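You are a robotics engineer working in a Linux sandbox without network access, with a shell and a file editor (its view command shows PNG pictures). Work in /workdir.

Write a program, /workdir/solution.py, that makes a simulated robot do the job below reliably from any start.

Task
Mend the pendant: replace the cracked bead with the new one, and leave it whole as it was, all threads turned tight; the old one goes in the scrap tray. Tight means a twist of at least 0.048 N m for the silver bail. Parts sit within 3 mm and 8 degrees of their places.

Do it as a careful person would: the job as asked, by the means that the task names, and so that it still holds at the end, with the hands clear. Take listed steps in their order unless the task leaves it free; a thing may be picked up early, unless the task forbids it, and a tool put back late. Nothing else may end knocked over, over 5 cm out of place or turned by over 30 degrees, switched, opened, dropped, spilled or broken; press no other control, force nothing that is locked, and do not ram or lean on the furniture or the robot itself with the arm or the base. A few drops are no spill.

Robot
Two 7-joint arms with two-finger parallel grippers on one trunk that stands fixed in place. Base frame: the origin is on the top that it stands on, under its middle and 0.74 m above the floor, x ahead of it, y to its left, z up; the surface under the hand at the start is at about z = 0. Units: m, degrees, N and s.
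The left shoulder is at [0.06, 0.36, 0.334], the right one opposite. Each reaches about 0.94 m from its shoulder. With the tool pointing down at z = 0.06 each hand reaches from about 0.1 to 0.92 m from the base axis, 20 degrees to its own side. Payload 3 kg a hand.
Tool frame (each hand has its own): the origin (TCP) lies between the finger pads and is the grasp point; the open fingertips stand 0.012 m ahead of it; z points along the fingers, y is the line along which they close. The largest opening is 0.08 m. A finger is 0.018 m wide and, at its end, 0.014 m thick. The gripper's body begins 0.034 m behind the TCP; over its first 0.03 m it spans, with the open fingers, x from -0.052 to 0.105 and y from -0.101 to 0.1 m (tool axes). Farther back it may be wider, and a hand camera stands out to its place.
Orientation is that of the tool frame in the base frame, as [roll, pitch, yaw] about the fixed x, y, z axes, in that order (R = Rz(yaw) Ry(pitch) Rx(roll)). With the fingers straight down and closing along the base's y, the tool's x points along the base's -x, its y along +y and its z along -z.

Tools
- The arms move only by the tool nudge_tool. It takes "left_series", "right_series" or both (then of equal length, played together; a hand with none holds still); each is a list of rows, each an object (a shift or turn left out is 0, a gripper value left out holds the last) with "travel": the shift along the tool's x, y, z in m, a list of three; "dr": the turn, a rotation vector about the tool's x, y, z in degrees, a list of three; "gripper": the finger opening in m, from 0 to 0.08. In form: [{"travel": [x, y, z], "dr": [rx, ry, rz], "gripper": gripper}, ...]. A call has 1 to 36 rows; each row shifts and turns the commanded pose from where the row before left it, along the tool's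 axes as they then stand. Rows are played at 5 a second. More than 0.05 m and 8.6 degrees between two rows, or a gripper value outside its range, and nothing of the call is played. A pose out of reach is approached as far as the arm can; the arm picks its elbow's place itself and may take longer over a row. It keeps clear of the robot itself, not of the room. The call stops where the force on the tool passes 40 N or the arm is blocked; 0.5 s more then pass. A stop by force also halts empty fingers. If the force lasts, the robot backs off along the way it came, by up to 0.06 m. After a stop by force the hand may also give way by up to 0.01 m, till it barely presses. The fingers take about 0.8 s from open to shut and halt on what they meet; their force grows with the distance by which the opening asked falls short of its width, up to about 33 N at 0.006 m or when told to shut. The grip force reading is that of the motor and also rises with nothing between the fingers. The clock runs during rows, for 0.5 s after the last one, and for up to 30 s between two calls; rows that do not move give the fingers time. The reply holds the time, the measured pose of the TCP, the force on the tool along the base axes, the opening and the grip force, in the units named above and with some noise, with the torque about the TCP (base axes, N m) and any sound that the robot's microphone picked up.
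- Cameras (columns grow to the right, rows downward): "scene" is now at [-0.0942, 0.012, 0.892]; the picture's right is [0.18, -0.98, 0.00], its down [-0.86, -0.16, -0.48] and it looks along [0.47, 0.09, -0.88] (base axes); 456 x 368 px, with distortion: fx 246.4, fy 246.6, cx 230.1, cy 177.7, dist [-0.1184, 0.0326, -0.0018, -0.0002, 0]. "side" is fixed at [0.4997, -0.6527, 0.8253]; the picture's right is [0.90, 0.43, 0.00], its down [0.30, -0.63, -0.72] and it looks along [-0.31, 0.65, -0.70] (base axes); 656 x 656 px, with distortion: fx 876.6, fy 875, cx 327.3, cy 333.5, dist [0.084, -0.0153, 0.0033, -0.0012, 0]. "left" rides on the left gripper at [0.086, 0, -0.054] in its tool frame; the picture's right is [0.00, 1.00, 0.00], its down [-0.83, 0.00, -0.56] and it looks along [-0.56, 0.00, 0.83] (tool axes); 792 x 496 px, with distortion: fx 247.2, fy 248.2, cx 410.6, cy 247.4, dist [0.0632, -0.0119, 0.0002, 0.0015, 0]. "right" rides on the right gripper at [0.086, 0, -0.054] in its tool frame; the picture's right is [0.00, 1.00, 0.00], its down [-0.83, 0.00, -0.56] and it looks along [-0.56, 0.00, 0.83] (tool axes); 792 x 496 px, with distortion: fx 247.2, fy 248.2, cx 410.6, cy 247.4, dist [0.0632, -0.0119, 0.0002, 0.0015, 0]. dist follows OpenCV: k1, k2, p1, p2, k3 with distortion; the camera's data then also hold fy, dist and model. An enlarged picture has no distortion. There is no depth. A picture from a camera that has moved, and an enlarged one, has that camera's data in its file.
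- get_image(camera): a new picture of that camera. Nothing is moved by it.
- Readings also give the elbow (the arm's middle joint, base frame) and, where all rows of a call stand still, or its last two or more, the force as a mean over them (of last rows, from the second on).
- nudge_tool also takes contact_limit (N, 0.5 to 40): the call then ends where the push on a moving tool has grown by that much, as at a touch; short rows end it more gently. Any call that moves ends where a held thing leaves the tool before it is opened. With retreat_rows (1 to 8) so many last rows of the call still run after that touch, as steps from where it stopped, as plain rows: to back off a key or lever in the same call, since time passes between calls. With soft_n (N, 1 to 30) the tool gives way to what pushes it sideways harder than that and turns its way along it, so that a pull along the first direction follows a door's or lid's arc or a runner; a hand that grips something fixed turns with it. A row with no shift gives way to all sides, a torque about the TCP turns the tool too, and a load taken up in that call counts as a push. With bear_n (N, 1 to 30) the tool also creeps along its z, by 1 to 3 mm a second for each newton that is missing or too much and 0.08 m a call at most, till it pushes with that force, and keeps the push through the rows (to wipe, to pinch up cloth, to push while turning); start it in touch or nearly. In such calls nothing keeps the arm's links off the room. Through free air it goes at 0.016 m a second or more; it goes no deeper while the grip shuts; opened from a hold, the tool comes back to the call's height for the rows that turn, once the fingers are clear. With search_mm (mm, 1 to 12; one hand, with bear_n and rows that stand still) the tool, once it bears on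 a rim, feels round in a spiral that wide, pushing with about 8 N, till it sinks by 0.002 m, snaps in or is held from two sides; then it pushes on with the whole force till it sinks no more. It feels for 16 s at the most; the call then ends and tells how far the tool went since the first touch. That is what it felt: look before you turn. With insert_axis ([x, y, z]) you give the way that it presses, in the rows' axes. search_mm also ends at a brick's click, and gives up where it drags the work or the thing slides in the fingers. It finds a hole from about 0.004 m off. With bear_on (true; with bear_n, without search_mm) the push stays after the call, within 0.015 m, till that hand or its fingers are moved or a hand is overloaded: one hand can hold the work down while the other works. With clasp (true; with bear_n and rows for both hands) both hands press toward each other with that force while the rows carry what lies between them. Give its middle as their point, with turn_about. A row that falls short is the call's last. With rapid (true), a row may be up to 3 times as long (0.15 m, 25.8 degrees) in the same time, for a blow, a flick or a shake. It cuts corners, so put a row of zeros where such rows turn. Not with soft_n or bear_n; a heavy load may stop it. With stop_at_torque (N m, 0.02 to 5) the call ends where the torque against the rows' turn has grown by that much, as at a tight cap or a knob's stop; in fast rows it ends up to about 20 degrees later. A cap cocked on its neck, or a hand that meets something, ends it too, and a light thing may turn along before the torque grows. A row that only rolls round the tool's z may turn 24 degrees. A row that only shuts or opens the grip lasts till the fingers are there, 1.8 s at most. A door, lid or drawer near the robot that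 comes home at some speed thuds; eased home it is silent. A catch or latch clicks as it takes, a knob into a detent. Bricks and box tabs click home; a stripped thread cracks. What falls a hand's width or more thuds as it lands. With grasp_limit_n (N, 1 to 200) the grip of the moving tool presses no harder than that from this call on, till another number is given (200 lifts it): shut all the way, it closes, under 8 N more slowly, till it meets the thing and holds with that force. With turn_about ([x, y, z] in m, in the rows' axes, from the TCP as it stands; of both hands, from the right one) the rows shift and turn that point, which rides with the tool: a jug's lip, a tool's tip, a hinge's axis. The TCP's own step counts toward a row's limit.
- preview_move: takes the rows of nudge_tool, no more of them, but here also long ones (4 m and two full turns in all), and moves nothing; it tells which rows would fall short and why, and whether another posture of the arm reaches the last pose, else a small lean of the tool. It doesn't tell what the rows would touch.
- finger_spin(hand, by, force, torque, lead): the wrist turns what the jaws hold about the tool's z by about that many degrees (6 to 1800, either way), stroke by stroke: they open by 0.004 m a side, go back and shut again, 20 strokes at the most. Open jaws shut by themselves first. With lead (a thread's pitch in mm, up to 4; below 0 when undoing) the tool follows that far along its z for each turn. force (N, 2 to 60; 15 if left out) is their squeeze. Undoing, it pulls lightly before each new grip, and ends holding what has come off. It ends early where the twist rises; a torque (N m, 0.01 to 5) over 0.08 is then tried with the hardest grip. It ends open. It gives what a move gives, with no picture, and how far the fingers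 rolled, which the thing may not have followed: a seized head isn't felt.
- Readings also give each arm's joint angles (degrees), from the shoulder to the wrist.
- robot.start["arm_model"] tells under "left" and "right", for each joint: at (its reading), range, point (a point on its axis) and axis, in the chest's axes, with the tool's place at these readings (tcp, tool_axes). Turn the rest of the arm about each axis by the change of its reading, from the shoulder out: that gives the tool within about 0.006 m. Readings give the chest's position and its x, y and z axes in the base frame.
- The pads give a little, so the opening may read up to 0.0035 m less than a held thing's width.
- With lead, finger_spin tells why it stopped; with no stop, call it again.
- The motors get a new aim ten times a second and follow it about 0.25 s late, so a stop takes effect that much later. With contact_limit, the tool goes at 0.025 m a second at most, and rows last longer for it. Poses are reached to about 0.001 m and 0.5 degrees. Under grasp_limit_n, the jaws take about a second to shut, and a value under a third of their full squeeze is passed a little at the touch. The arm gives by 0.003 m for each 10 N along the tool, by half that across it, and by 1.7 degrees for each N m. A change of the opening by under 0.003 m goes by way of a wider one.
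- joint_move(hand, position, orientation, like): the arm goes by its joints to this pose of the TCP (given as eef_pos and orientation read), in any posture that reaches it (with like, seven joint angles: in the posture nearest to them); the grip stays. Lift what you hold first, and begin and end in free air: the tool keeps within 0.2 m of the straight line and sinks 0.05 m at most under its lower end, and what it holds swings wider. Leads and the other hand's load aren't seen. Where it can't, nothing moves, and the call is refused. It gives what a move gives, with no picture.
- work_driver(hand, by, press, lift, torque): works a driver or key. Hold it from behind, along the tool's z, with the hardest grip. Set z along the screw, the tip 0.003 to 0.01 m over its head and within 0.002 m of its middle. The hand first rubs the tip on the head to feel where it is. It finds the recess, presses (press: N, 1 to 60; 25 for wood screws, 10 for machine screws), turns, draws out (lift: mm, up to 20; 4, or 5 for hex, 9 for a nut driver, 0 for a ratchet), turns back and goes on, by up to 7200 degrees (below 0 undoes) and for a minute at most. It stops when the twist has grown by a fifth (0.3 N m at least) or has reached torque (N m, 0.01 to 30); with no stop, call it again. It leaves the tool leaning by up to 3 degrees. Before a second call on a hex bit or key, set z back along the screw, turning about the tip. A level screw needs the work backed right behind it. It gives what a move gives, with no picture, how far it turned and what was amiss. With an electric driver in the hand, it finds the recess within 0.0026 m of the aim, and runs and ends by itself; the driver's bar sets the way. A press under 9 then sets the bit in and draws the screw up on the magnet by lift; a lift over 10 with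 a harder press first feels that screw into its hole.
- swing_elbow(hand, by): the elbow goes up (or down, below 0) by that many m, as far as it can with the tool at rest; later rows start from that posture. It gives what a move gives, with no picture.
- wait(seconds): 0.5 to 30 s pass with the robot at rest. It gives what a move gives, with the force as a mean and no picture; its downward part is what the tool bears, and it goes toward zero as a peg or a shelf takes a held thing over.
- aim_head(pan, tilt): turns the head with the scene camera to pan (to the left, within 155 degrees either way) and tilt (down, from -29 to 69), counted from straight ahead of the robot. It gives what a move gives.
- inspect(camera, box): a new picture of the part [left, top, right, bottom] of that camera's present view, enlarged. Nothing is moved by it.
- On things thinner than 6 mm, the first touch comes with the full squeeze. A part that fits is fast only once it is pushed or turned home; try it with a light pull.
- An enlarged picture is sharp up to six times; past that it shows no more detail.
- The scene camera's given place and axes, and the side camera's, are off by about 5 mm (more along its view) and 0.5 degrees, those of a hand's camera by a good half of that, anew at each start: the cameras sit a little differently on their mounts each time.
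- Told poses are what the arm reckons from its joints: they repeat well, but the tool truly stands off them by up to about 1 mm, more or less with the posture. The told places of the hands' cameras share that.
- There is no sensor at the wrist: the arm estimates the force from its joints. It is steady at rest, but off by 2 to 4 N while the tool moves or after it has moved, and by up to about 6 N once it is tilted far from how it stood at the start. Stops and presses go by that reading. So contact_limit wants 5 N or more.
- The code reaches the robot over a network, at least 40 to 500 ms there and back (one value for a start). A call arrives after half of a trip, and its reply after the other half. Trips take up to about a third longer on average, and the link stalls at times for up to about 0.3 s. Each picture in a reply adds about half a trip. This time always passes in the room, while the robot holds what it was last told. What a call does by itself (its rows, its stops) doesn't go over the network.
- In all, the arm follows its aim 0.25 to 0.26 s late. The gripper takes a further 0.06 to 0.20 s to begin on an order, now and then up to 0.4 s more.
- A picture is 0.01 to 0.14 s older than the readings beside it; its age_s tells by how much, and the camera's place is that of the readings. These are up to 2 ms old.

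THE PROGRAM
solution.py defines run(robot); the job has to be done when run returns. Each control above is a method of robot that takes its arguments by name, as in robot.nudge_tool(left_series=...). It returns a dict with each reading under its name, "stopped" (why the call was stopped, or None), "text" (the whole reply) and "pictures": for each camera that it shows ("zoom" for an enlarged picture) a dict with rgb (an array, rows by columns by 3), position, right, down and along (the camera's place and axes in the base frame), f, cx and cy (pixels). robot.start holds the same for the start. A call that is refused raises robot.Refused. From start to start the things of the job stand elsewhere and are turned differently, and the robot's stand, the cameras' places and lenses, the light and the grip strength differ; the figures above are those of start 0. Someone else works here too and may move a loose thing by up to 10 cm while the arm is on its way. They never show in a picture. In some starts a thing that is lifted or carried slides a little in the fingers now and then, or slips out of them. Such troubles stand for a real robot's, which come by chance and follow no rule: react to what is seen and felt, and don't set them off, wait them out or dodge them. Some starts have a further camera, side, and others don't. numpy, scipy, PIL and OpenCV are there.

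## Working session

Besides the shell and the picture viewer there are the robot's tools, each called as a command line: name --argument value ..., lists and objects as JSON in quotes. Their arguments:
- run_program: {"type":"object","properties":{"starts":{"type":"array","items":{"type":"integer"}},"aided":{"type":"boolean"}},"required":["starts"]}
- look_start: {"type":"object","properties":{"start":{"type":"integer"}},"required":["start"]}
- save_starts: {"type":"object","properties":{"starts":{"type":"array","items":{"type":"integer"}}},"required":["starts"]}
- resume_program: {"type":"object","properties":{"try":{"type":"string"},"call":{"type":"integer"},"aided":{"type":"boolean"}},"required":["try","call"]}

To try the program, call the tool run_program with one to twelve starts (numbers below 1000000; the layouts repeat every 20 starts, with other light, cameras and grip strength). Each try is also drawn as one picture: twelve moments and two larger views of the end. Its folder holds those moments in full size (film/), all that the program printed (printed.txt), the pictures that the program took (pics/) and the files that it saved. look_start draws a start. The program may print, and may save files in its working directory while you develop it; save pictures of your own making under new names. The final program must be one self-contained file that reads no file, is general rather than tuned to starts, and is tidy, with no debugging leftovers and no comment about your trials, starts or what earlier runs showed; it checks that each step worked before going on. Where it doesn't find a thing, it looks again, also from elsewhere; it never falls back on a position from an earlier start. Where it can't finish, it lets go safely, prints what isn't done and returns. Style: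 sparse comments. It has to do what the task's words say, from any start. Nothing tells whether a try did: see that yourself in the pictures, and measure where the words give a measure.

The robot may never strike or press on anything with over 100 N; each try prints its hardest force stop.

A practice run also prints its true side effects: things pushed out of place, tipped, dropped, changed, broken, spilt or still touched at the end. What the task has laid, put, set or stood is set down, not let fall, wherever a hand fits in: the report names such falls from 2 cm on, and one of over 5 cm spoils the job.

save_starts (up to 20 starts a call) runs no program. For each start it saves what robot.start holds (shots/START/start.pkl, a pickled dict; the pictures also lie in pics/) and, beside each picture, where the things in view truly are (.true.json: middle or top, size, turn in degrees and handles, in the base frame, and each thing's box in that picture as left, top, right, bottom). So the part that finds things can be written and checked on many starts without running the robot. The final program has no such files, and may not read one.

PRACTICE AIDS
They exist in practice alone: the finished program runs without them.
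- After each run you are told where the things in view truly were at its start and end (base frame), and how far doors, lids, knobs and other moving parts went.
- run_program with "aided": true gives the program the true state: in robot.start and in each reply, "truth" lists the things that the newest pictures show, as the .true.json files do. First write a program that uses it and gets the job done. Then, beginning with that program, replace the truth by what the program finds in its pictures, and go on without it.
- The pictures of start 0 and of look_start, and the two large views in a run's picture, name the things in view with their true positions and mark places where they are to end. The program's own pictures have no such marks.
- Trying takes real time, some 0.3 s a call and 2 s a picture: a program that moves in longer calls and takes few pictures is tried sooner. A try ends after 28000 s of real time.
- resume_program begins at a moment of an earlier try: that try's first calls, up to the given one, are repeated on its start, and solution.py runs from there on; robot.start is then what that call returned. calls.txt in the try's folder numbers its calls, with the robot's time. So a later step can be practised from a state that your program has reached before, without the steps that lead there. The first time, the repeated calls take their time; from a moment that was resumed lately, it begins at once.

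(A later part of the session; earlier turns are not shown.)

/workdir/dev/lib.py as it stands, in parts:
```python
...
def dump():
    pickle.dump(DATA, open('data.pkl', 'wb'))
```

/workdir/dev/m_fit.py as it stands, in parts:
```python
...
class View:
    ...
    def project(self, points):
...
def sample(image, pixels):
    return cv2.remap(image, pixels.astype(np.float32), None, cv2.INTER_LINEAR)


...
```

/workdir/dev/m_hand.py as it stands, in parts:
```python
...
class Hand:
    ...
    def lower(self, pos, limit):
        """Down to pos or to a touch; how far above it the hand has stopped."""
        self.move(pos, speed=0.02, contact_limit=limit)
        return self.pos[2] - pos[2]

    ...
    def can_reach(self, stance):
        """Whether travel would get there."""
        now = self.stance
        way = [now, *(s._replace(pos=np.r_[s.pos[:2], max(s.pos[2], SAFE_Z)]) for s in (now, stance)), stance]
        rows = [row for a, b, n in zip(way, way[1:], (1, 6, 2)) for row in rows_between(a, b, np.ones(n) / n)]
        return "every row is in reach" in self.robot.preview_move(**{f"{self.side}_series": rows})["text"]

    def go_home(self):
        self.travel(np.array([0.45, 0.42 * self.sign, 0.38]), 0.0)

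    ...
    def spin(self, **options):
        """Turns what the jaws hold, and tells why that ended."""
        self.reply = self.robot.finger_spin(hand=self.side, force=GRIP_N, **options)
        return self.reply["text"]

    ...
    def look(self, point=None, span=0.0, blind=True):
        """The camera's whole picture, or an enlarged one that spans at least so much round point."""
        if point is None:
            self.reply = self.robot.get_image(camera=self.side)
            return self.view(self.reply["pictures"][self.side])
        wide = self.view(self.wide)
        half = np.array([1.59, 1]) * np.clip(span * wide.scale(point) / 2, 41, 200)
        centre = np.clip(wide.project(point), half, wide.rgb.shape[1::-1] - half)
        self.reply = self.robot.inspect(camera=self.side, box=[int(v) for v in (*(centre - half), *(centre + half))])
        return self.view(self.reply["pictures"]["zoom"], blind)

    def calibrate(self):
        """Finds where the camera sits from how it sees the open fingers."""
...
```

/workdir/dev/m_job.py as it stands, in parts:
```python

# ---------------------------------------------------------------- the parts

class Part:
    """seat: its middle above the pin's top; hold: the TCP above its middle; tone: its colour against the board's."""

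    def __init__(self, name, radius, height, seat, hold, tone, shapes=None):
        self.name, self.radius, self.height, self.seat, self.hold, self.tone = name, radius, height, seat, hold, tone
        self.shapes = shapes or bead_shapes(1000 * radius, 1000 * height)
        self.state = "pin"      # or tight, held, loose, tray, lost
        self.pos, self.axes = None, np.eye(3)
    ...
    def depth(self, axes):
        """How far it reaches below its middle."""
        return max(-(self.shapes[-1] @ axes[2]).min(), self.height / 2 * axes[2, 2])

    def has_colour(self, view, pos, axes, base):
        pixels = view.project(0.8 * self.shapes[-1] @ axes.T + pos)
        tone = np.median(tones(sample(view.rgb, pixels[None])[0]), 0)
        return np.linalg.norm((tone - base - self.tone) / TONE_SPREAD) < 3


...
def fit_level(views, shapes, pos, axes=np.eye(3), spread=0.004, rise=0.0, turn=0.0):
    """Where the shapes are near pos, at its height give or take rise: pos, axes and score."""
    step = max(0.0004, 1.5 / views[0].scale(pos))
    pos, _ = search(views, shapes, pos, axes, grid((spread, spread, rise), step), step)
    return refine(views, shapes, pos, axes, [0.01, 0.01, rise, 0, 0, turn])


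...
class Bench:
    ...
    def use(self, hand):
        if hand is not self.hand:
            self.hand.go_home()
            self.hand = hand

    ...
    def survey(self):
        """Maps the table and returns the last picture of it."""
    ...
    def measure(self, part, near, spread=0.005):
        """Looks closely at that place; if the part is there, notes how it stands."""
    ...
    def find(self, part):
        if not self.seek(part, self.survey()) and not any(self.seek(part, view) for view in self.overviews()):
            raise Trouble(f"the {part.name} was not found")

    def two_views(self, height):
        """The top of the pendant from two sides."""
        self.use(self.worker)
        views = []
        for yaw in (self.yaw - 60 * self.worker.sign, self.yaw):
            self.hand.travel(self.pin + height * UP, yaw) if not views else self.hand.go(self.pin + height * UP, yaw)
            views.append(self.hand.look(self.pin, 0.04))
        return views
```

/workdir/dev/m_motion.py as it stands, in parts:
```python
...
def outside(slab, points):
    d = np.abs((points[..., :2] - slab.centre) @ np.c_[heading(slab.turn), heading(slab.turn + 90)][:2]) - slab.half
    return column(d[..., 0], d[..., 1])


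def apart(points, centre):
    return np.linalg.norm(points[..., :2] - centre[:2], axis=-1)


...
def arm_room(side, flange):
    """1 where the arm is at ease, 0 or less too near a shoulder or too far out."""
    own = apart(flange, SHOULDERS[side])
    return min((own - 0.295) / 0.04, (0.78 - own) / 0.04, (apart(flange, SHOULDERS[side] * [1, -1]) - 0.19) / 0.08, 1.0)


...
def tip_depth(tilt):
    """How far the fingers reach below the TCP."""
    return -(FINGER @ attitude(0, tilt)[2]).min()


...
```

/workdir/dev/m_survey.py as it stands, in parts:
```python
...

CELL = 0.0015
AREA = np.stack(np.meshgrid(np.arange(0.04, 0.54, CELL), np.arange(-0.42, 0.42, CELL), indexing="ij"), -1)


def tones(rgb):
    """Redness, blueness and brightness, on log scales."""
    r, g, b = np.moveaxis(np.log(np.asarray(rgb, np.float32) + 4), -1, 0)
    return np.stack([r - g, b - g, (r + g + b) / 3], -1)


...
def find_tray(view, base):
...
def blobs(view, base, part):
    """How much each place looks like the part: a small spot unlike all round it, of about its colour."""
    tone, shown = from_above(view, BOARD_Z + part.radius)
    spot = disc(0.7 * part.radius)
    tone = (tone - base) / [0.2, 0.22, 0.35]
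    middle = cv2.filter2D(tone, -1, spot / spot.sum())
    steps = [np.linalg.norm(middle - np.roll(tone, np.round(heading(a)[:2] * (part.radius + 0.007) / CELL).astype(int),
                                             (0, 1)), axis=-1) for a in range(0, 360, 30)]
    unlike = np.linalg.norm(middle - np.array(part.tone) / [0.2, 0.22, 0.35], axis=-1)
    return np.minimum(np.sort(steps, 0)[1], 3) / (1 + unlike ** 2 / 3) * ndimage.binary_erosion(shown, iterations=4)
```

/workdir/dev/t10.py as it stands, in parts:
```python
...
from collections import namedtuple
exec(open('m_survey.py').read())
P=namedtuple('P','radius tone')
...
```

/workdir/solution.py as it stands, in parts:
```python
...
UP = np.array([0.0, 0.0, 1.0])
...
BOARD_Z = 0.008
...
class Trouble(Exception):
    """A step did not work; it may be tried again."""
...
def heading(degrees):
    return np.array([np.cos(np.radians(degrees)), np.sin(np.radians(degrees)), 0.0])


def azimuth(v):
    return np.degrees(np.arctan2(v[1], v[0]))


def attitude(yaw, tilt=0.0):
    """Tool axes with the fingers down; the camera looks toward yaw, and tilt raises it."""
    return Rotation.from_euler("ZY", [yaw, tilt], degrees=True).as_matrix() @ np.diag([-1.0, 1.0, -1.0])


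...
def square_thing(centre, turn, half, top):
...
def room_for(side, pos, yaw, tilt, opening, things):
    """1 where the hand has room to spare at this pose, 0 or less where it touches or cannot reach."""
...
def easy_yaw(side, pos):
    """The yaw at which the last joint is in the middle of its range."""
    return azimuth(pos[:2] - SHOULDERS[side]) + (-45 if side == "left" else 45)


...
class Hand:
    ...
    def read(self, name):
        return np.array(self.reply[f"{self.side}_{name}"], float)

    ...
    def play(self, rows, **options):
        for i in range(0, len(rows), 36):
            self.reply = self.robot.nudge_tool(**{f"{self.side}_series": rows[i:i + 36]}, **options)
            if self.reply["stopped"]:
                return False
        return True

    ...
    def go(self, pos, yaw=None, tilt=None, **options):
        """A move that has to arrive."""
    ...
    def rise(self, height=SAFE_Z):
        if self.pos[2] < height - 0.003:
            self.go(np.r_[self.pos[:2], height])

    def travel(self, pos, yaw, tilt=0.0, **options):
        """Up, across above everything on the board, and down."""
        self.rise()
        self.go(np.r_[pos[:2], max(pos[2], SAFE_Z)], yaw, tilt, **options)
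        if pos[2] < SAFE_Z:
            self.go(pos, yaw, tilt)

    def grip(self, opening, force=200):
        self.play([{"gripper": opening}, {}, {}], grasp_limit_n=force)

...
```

```bash
cd /workdir/dev
python - <<'E'
s=open('m_job.py').read()
s=s[:s.index('    def two_views')]
s+='''    def sight(self, shapes, above, rise):
        """The pendant's top from two sides: its place (None if it is not there) and the last picture."""
        self.use(self.worker)
        hand, over = self.hand, self.pin + above * UP
        hand.travel(over, self.yaw - 60 * hand.sign)
        views = [hand.look(self.pin + 0.01 * UP, 0.045)]
        hand.go(over, self.yaw)
        views.append(hand.look(self.pin + 0.01 * UP, 0.045))
        pos, _, score = fit_level(views, shapes, self.pin + (rise - 0.002) * UP, spread=0.005, rise=rise)
        return pos if score > 0.45 else None, views[1]

    def sight_bail(self):
        """The height of the bail on the pin, or None."""
        pos, view = self.sight(BAIL_SHAPES, 0.04, 0.004)
        if pos is not None and self.bail.has_colour(view, pos, np.eye(3), self.base):
            self.pin[:2] = pos[:2]
            return pos[2]

    def over_pin(self):
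        """Brings the hand over the bare pin, and returns the picture in which it has found the pin's top."""
        self.use(self.worker)
        if self.pin_known:
            self.hand.travel(self.pin + HOVER * UP, self.yaw)
            view = self.hand.look(self.pin + 0.01 * UP, 0.045)
            pos, _, score = fit_level([view], PIN_SHAPES, self.pin)
            if score > 0.45:
                self.pin = pos
                return view
        for again in (False, True):
            if again:
                self.survey()
            pos, view = self.sight(PIN_SHAPES, HOVER, 0.002)
            if pos is not None:
                self.pin, self.pin_known = pos, True
                return view
        raise Trouble("the pin was not found")

    def on_seat(self, part):
        """Whether the bead is in its place on the pin; the hand is over the pin."""
        seat = self.pin + part.seat * UP
        view = self.hand.look(seat, 0.04)
        pos, axes, score = fit_level([view], part.shapes, seat, spread=0.0016)
        return score > 0.45 and part.has_colour(view, pos, axes, self.base)

    def locate(self, part):
        if part is self.bail:
            there = self.sight_bail() is not None
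        else:
            self.over_pin()
            there = self.on_seat(part)
        if there:
            part.state = "pin"
        else:
            self.find(part)


# ---------------------------------------------------------------- the job

class Job(Bench):
    def __init__(self, robot):
        super().__init__(robot)
        self.grasp = self.grasp_axes = None     # the held part, in the tool frame
        self.seated = None                      # the bail's height when tight

    def choose(self, hand, stances, opening, things):
        """The stance with most room that the arm can reach; each comes with a cost."""
        rated = [(room_for(hand.side, s, opening, things), cost, s) for s, cost in stances]
        rated = sorted((r for r in rated if r[0] > 0), key=lambda r: r[1] - r[0])
        if rated:
            self.use(hand)
        return next((s for _, _, s in rated[:40:2] if hand.can_reach(s)), None)

    def yaws(self, hand, point):
        """Yaws within the wrist's range, each with its cost."""
        easy = easy_yaw(hand.side, point)
        return [(yaw, 0.002 * abs(yaw + 15 * hand.sign) + 0.001 * abs(yaw - easy)) for yaw in easy + np.arange(-130, 131, 10)]

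    def holds(self, part):
        return -0.004 < self.hand.width - 2 * part.radius < 0.0015

    def note_grasp(self, part, pos, axes):
        if not self.holds(part):
            part.state = "lost"
            raise Trouble(f"the {part.name} is not in the fingers")
        self.grasp = self.hand.axes.T @ (pos - self.hand.pos) * [1, 0, 1]
        self.grasp_axes = self.hand.axes.T @ axes
        part.state = "held"

    def close_on(self, part, stance, pos, axes):
        if self.hand.lower(stance.pos, 10) > 0.002:
            raise Trouble(f"the fingers met something on their way to the {part.name}")
        self.hand.grip(0, GRIP_N)
        self.note_grasp(part, pos, axes)

    def at_bail(self):
        """Brings the open fingers round the bail, and returns its height."""
        height = self.sight_bail()
        if height is None:
            self.survey()
            height = self.sight_bail()
        if height is None:
            self.bail.state = "lost"
            raise Trouble("the bail is not on the pin")
        self.hand.go(np.r_[self.pin[:2], height + 0.024], opening=0.028)
        if self.hand.lower(np.r_[self.pin[:2], height + self.bail.hold], 10) > 0.002:
            raise Trouble("the fingers met something on their way to the bail")
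        return height

    def unscrew(self):
        height = self.at_bail()
        if self.seated is None:
            self.seated = self.pin[2] = height
        hand = self.hand
        self.bail.state = "pin"
        hand.spin(by=-1800, lead=-PITCH)
        if self.holds(self.bail):
            self.note_grasp(self.bail, hand.pos - (self.bail.hold + 0.001) * UP, np.eye(3))
            hand.rise(self.pin[2] + HOVER, 0.05)

    def tighten(self):
        self.at_bail()
        hand = self.hand
        if "rose" not in hand.spin(by=1800, lead=PITCH, torque=TORQUE):
            return
        # The first stop can come a little short of the seat: follow it up with a slow turn, then test.
        hand.go(hand.pos, self.yaw)
        hand.grip(0, GRIP_N)
        hand.play([{"dr": [0, 0, 3]}] * 12)
        hand.grip(0.024)
        firm = "rose" in hand.spin(by=30, torque=TORQUE)
        height = self.sight_bail()
        if firm and height is not None and abs(height - self.seated) < 0.0013:
            self.bail.state = "tight"

    def take_off(self, part):
        self.over_pin()
        hand, middle = self.hand, self.pin + part.seat * UP
        stance = Stance(middle + part.hold * UP, self.yaw, 0.0)
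        if stance.pos[2] < self.pin[2] - PALM:
            stance = Stance(middle - attitude(self.yaw, 40) @ [-0.002, 0, 0.007], self.yaw, 40.0)
        hand.go(np.r_[stance.pos[:2], hand.pos[2]], stance.yaw, stance.tilt, opening=2 * part.radius + 0.013)
        self.close_on(part, stance, middle, np.eye(3))
        hand.rise(self.pin[2] + HOVER, 0.05)

    def grasps(self, hand, part):
        """Stances for taking a loose part; one that lies is taken so that tilting the hand stands it up."""
        floor = part.pos[2] - part.depth(part.axes)

        def stance(yaw, tilt):
            return Stance(np.r_[part.pos[:2], max(part.pos[2] + part.hold, floor + 0.002 + tip_depth(tilt))], yaw, tilt)

        if part.upright:
            return [(stance(yaw, tilt), cost + (0.7 + abs(tilt) / 100) * (tilt != 0))
                    for yaw, cost in self.yaws(hand, part.pos) for tilt in (0, 15, 30, -15)]
        found = []
        for half in range(-3, 4):
            yaw = azimuth(part.axes[:, 2]) + 180 * half
            for tilt in TILTS if abs(yaw - easy_yaw(hand.side, part.pos)) < 150 else ():
                swings = tilt - TILTS[0], TILTS[-1] - tilt
                found.append((stance(yaw, tilt), -(swings[half % 2] if part is self.bail else max(swings)) / 30))
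        return found

    def plan_pick(self, part, wanted):
        things = self.things(part, part.pos[2] - part.depth(part.axes))
        for spare in (0.013, 0.007):
            for hand in sorted(self.hands, key=lambda h: h is not wanted):
                stance = self.choose(hand, self.grasps(hand, part), 2 * part.radius + spare, things)
                if stance:
                    return stance, 2 * part.radius + spare
        raise Trouble(f"there is no room to take the {part.name}")

    def pick(self, part, wanted):
        stance, opening = self.plan_pick(part, wanted)
        hand, pos, axis = self.hand, part.pos, part.axes[:, 2]
        hand.travel(stance.pos + 0.03 * UP, stance.yaw, stance.tilt, opening)
        if not self.measure(part, pos):
            self.find(part)
        elif np.linalg.norm(part.pos - pos) < 0.004 and abs(part.axes[:, 2] @ axis) > 0.98:
            stance = stance._replace(pos=stance.pos + part.pos - pos)
            hand.go(stance.pos + 0.02 * UP)
            self.close_on(part, stance, part.pos, part.axes)
            hand.rise(stance.pos[2] + 0.02, 0.05)

    def placing(self, part, point, yaw, tilt):
        """The stance in which the held part stands at point."""
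        axes = attitude(yaw, tilt)
        offset = axes @ self.grasp
        height = max(part.depth(axes @ self.grasp_axes) - offset[2] - 0.0005, tip_depth(tilt) + 0.001)
        return Stance(np.r_[point[:2] - offset[:2], point[2] + height], yaw, tilt)

    def set_down(self, part, stance, opening):
        hand = self.hand
        hand.go(stance.pos + 0.02 * UP)
        hand.lower(stance.pos, 7)
        middle = hand.pos + hand.axes @ self.grasp
        hand.grip(opening)
        part.state = "lost"
        hand.rise(hand.pos[2] + 0.03, 0.08)
        self.measure(part, middle, 0.008)

    def park(self, part, wanted):
        """Stands the held part on a free spot of the board, within reach of the hand that is wanted next."""
        hand, things = self.hand, self.things(part, BOARD_Z)
        ups = np.array([(attitude(0, tilt) @ self.grasp_axes)[2, 2] for tilt in TILTS])
        tilt = TILTS[(ups if part is self.bail else np.abs(ups)).argmax()]
        spots = AREA[::10, ::10].reshape(-1, 2)
        spots = np.c_[spots, np.full(len(spots), BOARD_Z)][outside(self.board, spots) < -0.02]
        gaps = np.min([thing(spots) for thing in things + [square_thing(self.tray, 0.028)]], 0)
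        worth = (np.minimum(gaps / 0.045, 1) + 4 * np.minimum(apart(spots, np.zeros(2)), 0.19)
                 - 3 * np.abs(apart(spots, self.pin) - 0.12)
                 + [min(arm_room(h.side, spot) for h in (hand, wanted)) for spot in spots])
        best = np.argsort(-worth)[:16:2]
        stances = [(self.placing(part, spots[i], yaw, tilt), cost - worth[i])
                   for i in best if gaps[i] > 0.02 for yaw, cost in self.yaws(hand, spots[i])]
        opening = 2 * part.radius + 0.013
        stance = self.choose(hand, stances, opening, things)
        if not stance:
            raise Trouble(f"there is no room to put the {part.name} down")
        hand.travel(stance.pos + 0.03 * UP, stance.yaw, stance.tilt)
        self.set_down(part, stance, opening)

    def scrap(self, part):
        hand, tray = self.hand, self.tray
        middle = np.r_[tray.centre, TRAY_FLOOR]
        stances = [(self.placing(part, middle + BOARD_Z * UP, yaw, tilt), cost + abs(tilt - 20) / 100)
                   for yaw, cost in self.yaws(hand, middle) for tilt in (0, 15, 25)]
        opening = 2 * part.radius + 0.005
        stance = self.choose(hand, stances, opening, self.things(part, BOARD_Z))
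        if not stance:
            self.scrapper = self.hands[hand is self.hands[0]]
            return self.park(part, self.scrapper)
        hand.travel(stance.pos + 0.11 * UP, stance.yaw, stance.tilt)
        seen = find_tray(hand.look(), self.base)
        if not seen:
            self.survey()
            return
        self.tray = seen
        if apart(seen.centre, tray.centre) < 0.008:
            hand.go(stance.pos + np.r_[seen.centre - tray.centre, 0.03])
            self.set_down(part, self.placing(part, np.r_[seen.centre, TRAY_FLOOR], stance.yaw, stance.tilt), opening)

    def sits_well(self, part, view):
        """Whether the held part is still where it was taken; notes where exactly."""
        hand = self.hand
        expected = hand.pos + hand.axes @ self.grasp
        pos, _, score = fit_level([view], part.shapes, expected)
        if score < 0.45 or np.linalg.norm(pos - expected) > 0.002:
            return False
        self.grasp = hand.axes.T @ ((pos + expected) / 2 - hand.pos)
        return True

    def thread(self, part):
        hand = self.hand
        if hand is not self.worker or (attitude(0) @ self.grasp_axes)[2, 2] < 0.99:
            return self.park(part, self.worker)
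        for shift in (0, 0.0012, -0.0012, 0.0024, -0.0024):
            view = self.over_pin()
            self.check_hold(part)
            if not self.sits_well(part, view):
                return self.park(part, self.worker)
            level = self.pin - hand.axes @ self.grasp + shift * heading(self.yaw)
            touch = level[2] + part.height / 2
            end = np.r_[level[:2], max(level[2] + part.seat + 0.002 * (part is self.bail), self.pin[2] - PALM)]
            hand.go(np.r_[level[:2], touch + 0.003], speed=0.05)
            short = hand.lower(end, 7)
            if short > 0.001 and hand.pos[2] < touch - 0.003 and part is not self.bail:
                hand.lower(end, 12)
            self.check_hold(part)
            if hand.pos[2] < touch - (0.0015 if part is self.bail else 0.003):
                break
            hand.rise(self.pin[2] + HOVER, 0.05)
        else:
            return self.park(part, self.worker)
        if part is self.bail:
            part.state = "pin"
            hand.spin(by=720, lead=PITCH, torque=TORQUE)
            return
        hand.grip(2 * part.radius + 0.013)
        part.state = "lost"
        hand.rise(self.pin[2] + HOVER, 0.06)
        if self.on_seat(part):
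            part.state = "pin"

    def check_hold(self, part):
        if part.state == "held" and not self.holds(part):
            raise Trouble(f"the {part.name} has left the fingers")

    def step(self, part, goal):
        self.check_hold(part)
        if part.state == "lost":
            self.locate(part)
        elif part.state in ("pin", "tight"):
            if part is not self.bail:
                self.take_off(part)
            elif goal == "tight":
                self.tighten()
            else:
                self.unscrew()
        elif part.state != "held":
            self.pick(part, self.scrapper if goal == "tray" else self.worker)
        elif goal == "loose":
            self.park(part, self.worker)
        elif goal == "tray":
            self.scrap(part)
        else:
            self.thread(part)

    def recover(self, part):
        hand = self.hand
        hand.reply = hand.robot.wait(seconds=1.5)
        if part.state == "held" and not self.holds(part):
            part.state = "lost"
        if part.state != "held":
            hand.grip(max(hand.width, 2 * part.radius + 0.007))
        hand.rise(speed=0.08)

    def bring(self, part, goal):
        """Takes one step after another till the part is where it should be."""
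        troubles, unsettled = 0, False
        for _ in range(30):
            try:
                if unsettled:
                    self.recover(part)
                    unsettled = False
                if part.state == goal:
                    return
                self.step(part, goal)
            except Trouble as trouble:
                print(f"{part.name}: {trouble}")
                troubles, unsettled = troubles + 1, True
                if troubles > 6:
                    break
        raise Trouble(f"the {part.name} could not be brought to its place")

    def prepare(self):
        for hand in self.hands:
            known = hand.calibrate()
            hand.go_home()
            if not known and not hand.calibrate():
                print(f"the {hand.side} camera is taken to sit as built")
        self.find(self.new)
        needs = ((self.pin, 1), (self.tray.centre + [0.05, 0], 0.2), (self.new.pos, 0.1))
        self.worker = self.scrapper = max(self.hands, key=lambda hand: sum(
            weight * max(arm_room(hand.side, point), -1) for point, weight in needs))

    def mend(self):
        self.prepare()
        for part in (self.bail, *self.beads):
            self.bring(part, "loose")
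        self.bring(self.cracked, "tray")
        for part in (self.new, *self.beads[::-1]):
            self.bring(part, "pin")
        self.bring(self.bail, "tight")

    def leave(self):
        """Lets go of whatever is held and takes the hand away."""
        try:
            for part in self.parts:
                if part.state == "held" and self.holds(part):
                    self.park(part, self.hand)
            self.hand.grip(max(self.hand.width, 0.03))
            self.hand.go_home()
        except Trouble as trouble:
            print(trouble)


def run(robot):
    job = Job(robot)
    try:
        job.mend()
        print("The pendant is mended.")
    except (Trouble, robot.Refused) as trouble:
        print(f"Not done: {trouble}.", *(f"The {part.name} is {part.state}." for part in job.parts))
    job.leave()
'''
s=s.replace('''# ---------------------------------------------------------------- the parts
''','''# ---------------------------------------------------------------- the parts

HOVER = 0.028           # the TCP above the pin's top, with a held part clear of it
PALM = 0.032            # the TCP goes no farther below the pin's top with the hand upright
PITCH = 0.8
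TORQUE = 0.06
TILTS = (-22, -15, 0, 15, 30, 36)

''')
open('m_job.py','w').write(s)
s=open('m_survey.py').read()
s=s.replace('[0.2, 0.22, 0.35]','TONE_SPREAD').replace('''CELL = 0.0015
''','''CELL = 0.0015
TONE_SPREAD = np.array([0.2, 0.22, 0.35])
''')
open('m_survey.py','w').write(s)
E
cat > m_debug.py <<'E'


# ================================================================ development only
import pickle, time, functools
np.set_printoptions(precision=4, suppress=True, linewidth=220, floatmode='fixed')
TRUTH, SHOTS, NOW = {}, [], {'t': 0, 'tag': ''}
NAMES = {'bail': 'silver bail'}
class Spy:
    def __init__(self, robot): self._r = robot; self.start = robot.start; self.Refused = robot.Refused; self._see(robot.start)
    def _see(self, r):
        for t in r.get('truth', []) or []:
            if 'centre' in t: TRUTH[t['name']] = dict(t, at=r.get('time'))
        NOW['t'] = r.get('time', NOW['t'])
    def __getattr__(self, name):
        f = getattr(self._r, name)
        def call(**k):
            r = f(**k); self._see(r)
            if name == 'preview_move':
                if 'every row' not in r['text']: say('preview', r['text'][:170])
                return r
            if r.get('stopped') or name in ('finger_spin', 'swing_elbow'):
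                s = k.get('hand') or ('left' if 'left_series' in k else 'right')
                say(name, {a: b for a, b in k.items() if 'series' not in a}, r[s + '_eef_pos'], r[s + '_contact_force'], 'w', r[s + '_width'], 'rolled', r.get('fingers rolled'), '|', r.get('stopped'), '|', r['text'].split('\n')[-1][:90] if name == 'finger_spin' else '')
            for s in ('left', 'right'):
                if s + '_elbow' in r and r[s + '_elbow'][2] < 0.55 and s + '_series' in k: say('LOW ELBOW', s, r[s + '_elbow'], r[s + '_eef_pos'])
            return r
        return call
def say(*a): print(f"{NOW['t']:6.1f}", *a)
def truth_of(part):
    t = TRUTH.get(NAMES.get(part.name, part.name))
    return '' if t is None else f"true {t['centre']} tilt {t['tilt']} yaw {t['yaw']} @{t['at']}"
def wrap(owner, name, after=None, before=None):
    f = getattr(owner, name) if isinstance(owner, type) else owner[name]
    def g(*a, **k):
        if before: before(*a, **k)
        r = f(*a, **k)
        if after: after(r, *a, **k)
        return r
    setattr(owner, name, g) if isinstance(owner, type) else owner.__setitem__(name, g)
FITS = []
def _fit(r, views, shapes, pos, *a, **k): FITS.append((r, pos))
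wrap(globals(), 'fit_level', _fit)
def last():
    (p, R, s), g = max(FITS, key=lambda f: f[0][2]) if FITS else ((0, 0, 0), 0); n = len(FITS); FITS.clear()
    return f"fit {p} score {s:.2f} moved {np.round((p - g) * 1000, 1).tolist() if n else ''} n={n} up {np.round(R[:, 2], 2).tolist() if n else ''}"
def _look(v, self, *a, **k):
    ok, jpg = cv2.imencode('.png', v.rgb)
    SHOTS.append(dict(t=NOW['t'], tag=NOW['tag'], side=self.side, png=jpg, origin=v.origin, axes=v.axes, focal=v.focal, centre=v.centre, dist=v.dist, pos=self.pos, rot=self.axes, width=self.width, truth=dict(TRUTH), point=a[0] if a else None))
wrap(Hand, 'look', _look)
wrap(Hand, 'calibrate', lambda r, h: say('calibrate', h.side, r, h.lens))
def _step(j, part, goal): NOW['tag'] = f'{part.name}|{part.state}|{goal}'; say('STEP', part.name, part.state, '->', goal)
wrap(Job, 'step', before=_step)
wrap(Bench, 'survey', lambda r, j: say('survey board', j.board.centre, j.board.half, 'tray', j.tray.centre, 'pin', j.pin, 'leaf', j.leaflet and j.leaflet.centre))
COL = []
_hc = Part.has_colour
def hc(self, view, pos, axes, base):
    pixels = view.project(0.8 * self.shapes[-1] @ axes.T + pos)
    tone = np.median(tones(sample(view.rgb, pixels[None])[0]), 0) - base
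    COL[:] = [np.round(tone, 2).tolist(), round(float(np.linalg.norm((tone - self.tone) / TONE_SPREAD)), 1)]
    return _hc(self, view, pos, axes, base)
Part.has_colour = hc
def col():
    c = list(COL); COL.clear(); return c
wrap(Bench, 'measure', lambda r, j, part, *a: say('  measure', part.name, r, last(), col(), truth_of(part)))
wrap(Bench, 'sight', lambda r, j, *a: say('  sight', last(), TRUTH.get('pendant vice', {}).get('centre'), truth_of(j.bail)))
wrap(Bench, 'sight_bail', lambda r, j: say('  bail', r, col()))
wrap(Bench, 'over_pin', lambda r, j: FITS and say('  pin', last(), TRUTH.get('pendant vice', {}).get('centre')))
wrap(Bench, 'on_seat', lambda r, j, part: say('  on_seat', r, last(), col(), truth_of(part)))
wrap(Job, 'sits_well', lambda r, j, part, v: say('  sits_well', r, last(), j.grasp, truth_of(part), 'tcp', j.hand.pos))
wrap(Job, 'choose', lambda r, j, hand, st, o, th: say('  choose', hand.side, r and (r.pos, round(float(r.yaw)), r.tilt, 'room', round(float(room_for(hand.side, r, o, th)), 2))))
wrap(Job, 'note_grasp', lambda r, j, part, *a: say('  grasp', part.name, 'w', j.hand.width, j.grasp))
wrap(Hand, 'lower', lambda r, h, *a: say('  lower short', round(r * 1000, 1), h.pos, h.read('contact_force').round(1).tolist()))
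_run = run
def run(robot):
    t = time.time()
    try: (globals().get('experiment') or _run)(Spy(robot))
    finally:
        pickle.dump(SHOTS, open('shots.pkl', 'wb')); say('END; cpu', round(time.process_time()), 'wall', round(time.time() - t))
E
cat > build.py <<'E'
import sys
mods=['m_motion','m_fit','m_shapes','m_survey','m_hand','m_job']
extra=sys.argv[1:]
if extra!=['final']: mods+=['m_debug']+extra
open('/workdir/solution.py','w').write(''.join(open(f'/workdir/dev/{m}.py').read() for m in mods))
E
python build.py; cd ..; python -c "import solution"; python -m pyflakes solution.py 2>/dev/null | head; wc -l solution.py
```

```text
1144 solution.py
```

run_program --starts '[0]' --aided true

```text
start 0: the program crashed; ended at 0 s after 1 calls; force stops 0; side effects: none; picture: runs/018_start0/film.png
truly, at the start (base frame, m): white bead middle [0.21, -0.02, 0.065], turned -90.0 degrees; purple bead middle [0.21, -0.02, 0.076], turned -90.0 degrees; new bead middle [0.169, -0.175, 0.016], turned 171.0 degrees; amber bead middle [0.21, -0.02, 0.105], turned -90.0 degrees; black bead middle [0.21, -0.02, 0.117], turned -90.0 degrees; pink bead middle [0.21, -0.02, 0.128], turned -90.0 degrees; silver bail middle [0.21, -0.02, 0.145], turned -90.0 degrees; cracked bead middle [0.21, -0.02, 0.091], turned -90.0 degrees; scrap tray top [0.225, 0.12, 0.012], turned 90.0 degrees; pendant leaflet middle [0.507, -0.018, 0.133], turned -88.0 degrees
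truly, at the end (base frame, m): white bead middle [0.21, -0.02, 0.065], turned -90.0 degrees; purple bead middle [0.21, -0.02, 0.076], turned -90.0 degrees; new bead middle [0.169, -0.175, 0.016], turned 171.0 degrees; amber bead middle [0.21, -0.02, 0.105], turned -90.0 degrees; black bead middle [0.21, -0.02, 0.117], turned -90.0 degrees; pink bead middle [0.21, -0.02, 0.128], turned -90.0 degrees; silver bail middle [0.21, -0.02, 0.145], turned -90.0 degrees; cracked bead middle [0.21, -0.02, 0.091], turned -90.0 degrees; scrap tray top [0.225, 0.12, 0.012], turned 90.0 degrees; pendant leaflet middle [0.507, -0.018, 0.133], turned -88.0 degrees
   0.0 END; cpu 0 wall 2
Traceback (most recent call last):
  File "solution.py", line 1142, in run
    try: (globals().get('experiment') or _run)(Spy(robot))
         ~~~~~~~~~~~~~~~~~~~~~~~~~~~~~~~~~~~~~^^^^^^^^^^^^
  File "solution.py", line 1062, in run
    job.mend()
    ~~~~~~~~^^
  File "solution.py", line 1039, in mend
    self.prepare()
    ~~~~~~~~~~~~^^
  File "solution.py", line 1029, in prepare
    known = hand.calibrate()
  File "solution.py", line 1102, in g
    r = f(*a, **k)
  File "solution.py", line 523, in calibrate
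    view = self.look(self.pos + 0.003 * self.axes[:, 2], 0.08, blind=False)
  File "solution.py", line 1102, in g
    r = f(*a, **k)
  File "solution.py", line 519, in look
    return self.view(self.reply["pictures"]["zoom"], blind)
           ~~~~~~~~~^^^^^^^^^^^^^^^^^^^^^^^^^^^^^^^^^^^^^^^
  File "solution.py", line 506, in view
    pos, axes = self.pos, self.axes
                ^^^^^^^^
  File "solution.py", line 417, in pos
    return self.read("eef_pos")
           ~~~~~~~~~^^^^^^^^^^^
  File "solution.py", line 413, in read
    return np.array(self.reply[f"{self.side}_{name}"], float)
                    ~~~~~~~~~~^^^^^^^^^^^^^^^^^^^^^^^
KeyError: 'left_eef_pos'
```

```bash
cd /workdir/dev
python - <<'E'
s=open('m_hand.py').read()
s=s.replace('''            self.reply = self.robot.get_image(camera=self.side)
            return self.view(self.reply["pictures"][self.side])''','''            return self.view(self.robot.get_image(camera=self.side)["pictures"][self.side])''')
s=s.replace('''        self.reply = self.robot.inspect(camera=self.side, box=[int(v) for v in (*(centre - half), *(centre + half))])
        return self.view(self.reply["pictures"]["zoom"], blind)''','''        box = [int(v) for v in (*(centre - half), *(centre + half))]
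        return self.view(self.robot.inspect(camera=self.side, box=box)["pictures"]["zoom"], blind)''')
open('m_hand.py','w').write(s)
s=open('m_debug.py').read()
s=s.replace('''def say(*a): print(f"{NOW['t']:6.1f}", *a)''','''def say(*a):
    with open('log.txt', 'a') as f: print(f"{NOW['t']:6.1f}", *a, file=f)''')
s=s.replace("_run = run\n","_run = run\nimport builtins\ndef print(*a, **k):\n    if 'file' not in k: say('PRINT', *a)\n    builtins.print(*a, **k)\n")
s=s.replace("say('END; cpu'","builtins.print('sim', NOW['t']); say('END; cpu'")
open('m_debug.py','w').write(s)
E
python build.py
```

```text
(no output)
```

run_program --starts '[0]' --aided true

```text
start 0: the program ran to its end; ended at 565 s after 217 calls; force stops 0; side effects: none; picture: runs/019_start0/film.png
truly, at the start (base frame, m): white bead middle [0.21, -0.02, 0.065], turned -90.0 degrees; purple bead middle [0.21, -0.02, 0.076], turned -90.0 degrees; new bead middle [0.169, -0.175, 0.016], turned 171.0 degrees; amber bead middle [0.21, -0.02, 0.105], turned -90.0 degrees; black bead middle [0.21, -0.02, 0.117], turned -90.0 degrees; pink bead middle [0.21, -0.02, 0.128], turned -90.0 degrees; silver bail middle [0.21, -0.02, 0.145], turned -90.0 degrees; cracked bead middle [0.21, -0.02, 0.091], turned -90.0 degrees; scrap tray top [0.225, 0.12, 0.012], turned 90.0 degrees; pendant leaflet middle [0.507, -0.018, 0.133], turned -88.0 degrees
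truly, at the end (base frame, m): white bead middle [0.21, -0.02, 0.065], turned -90.0 degrees; purple bead middle [0.21, -0.02, 0.076], turned -90.0 degrees; new bead middle [0.21, -0.02, 0.091], turned 166.0 degrees; amber bead middle [0.211, -0.02, 0.105], turned -87.0 degrees; black bead middle [0.21, -0.02, 0.117], turned -87.0 degrees; pink bead middle [0.21, -0.02, 0.128], turned -89.0 degrees; silver bail middle [0.21, -0.02, 0.145], turned -52.0 degrees; cracked bead middle [0.228, 0.119, 0.02], turned -72.0 degrees; scrap tray top [0.225, 0.12, 0.012], turned 90.0 degrees; purple cloth middle [0.377, -0.474, 0.0], its own corners [[0.249, -0.343, 0.001], [0.244, -0.592, 0.001], [0.497, -0.599, 0.001], [0.501, -0.35, 0.002]], 100% lying open
The pendant is mended.
sim 564.9
```

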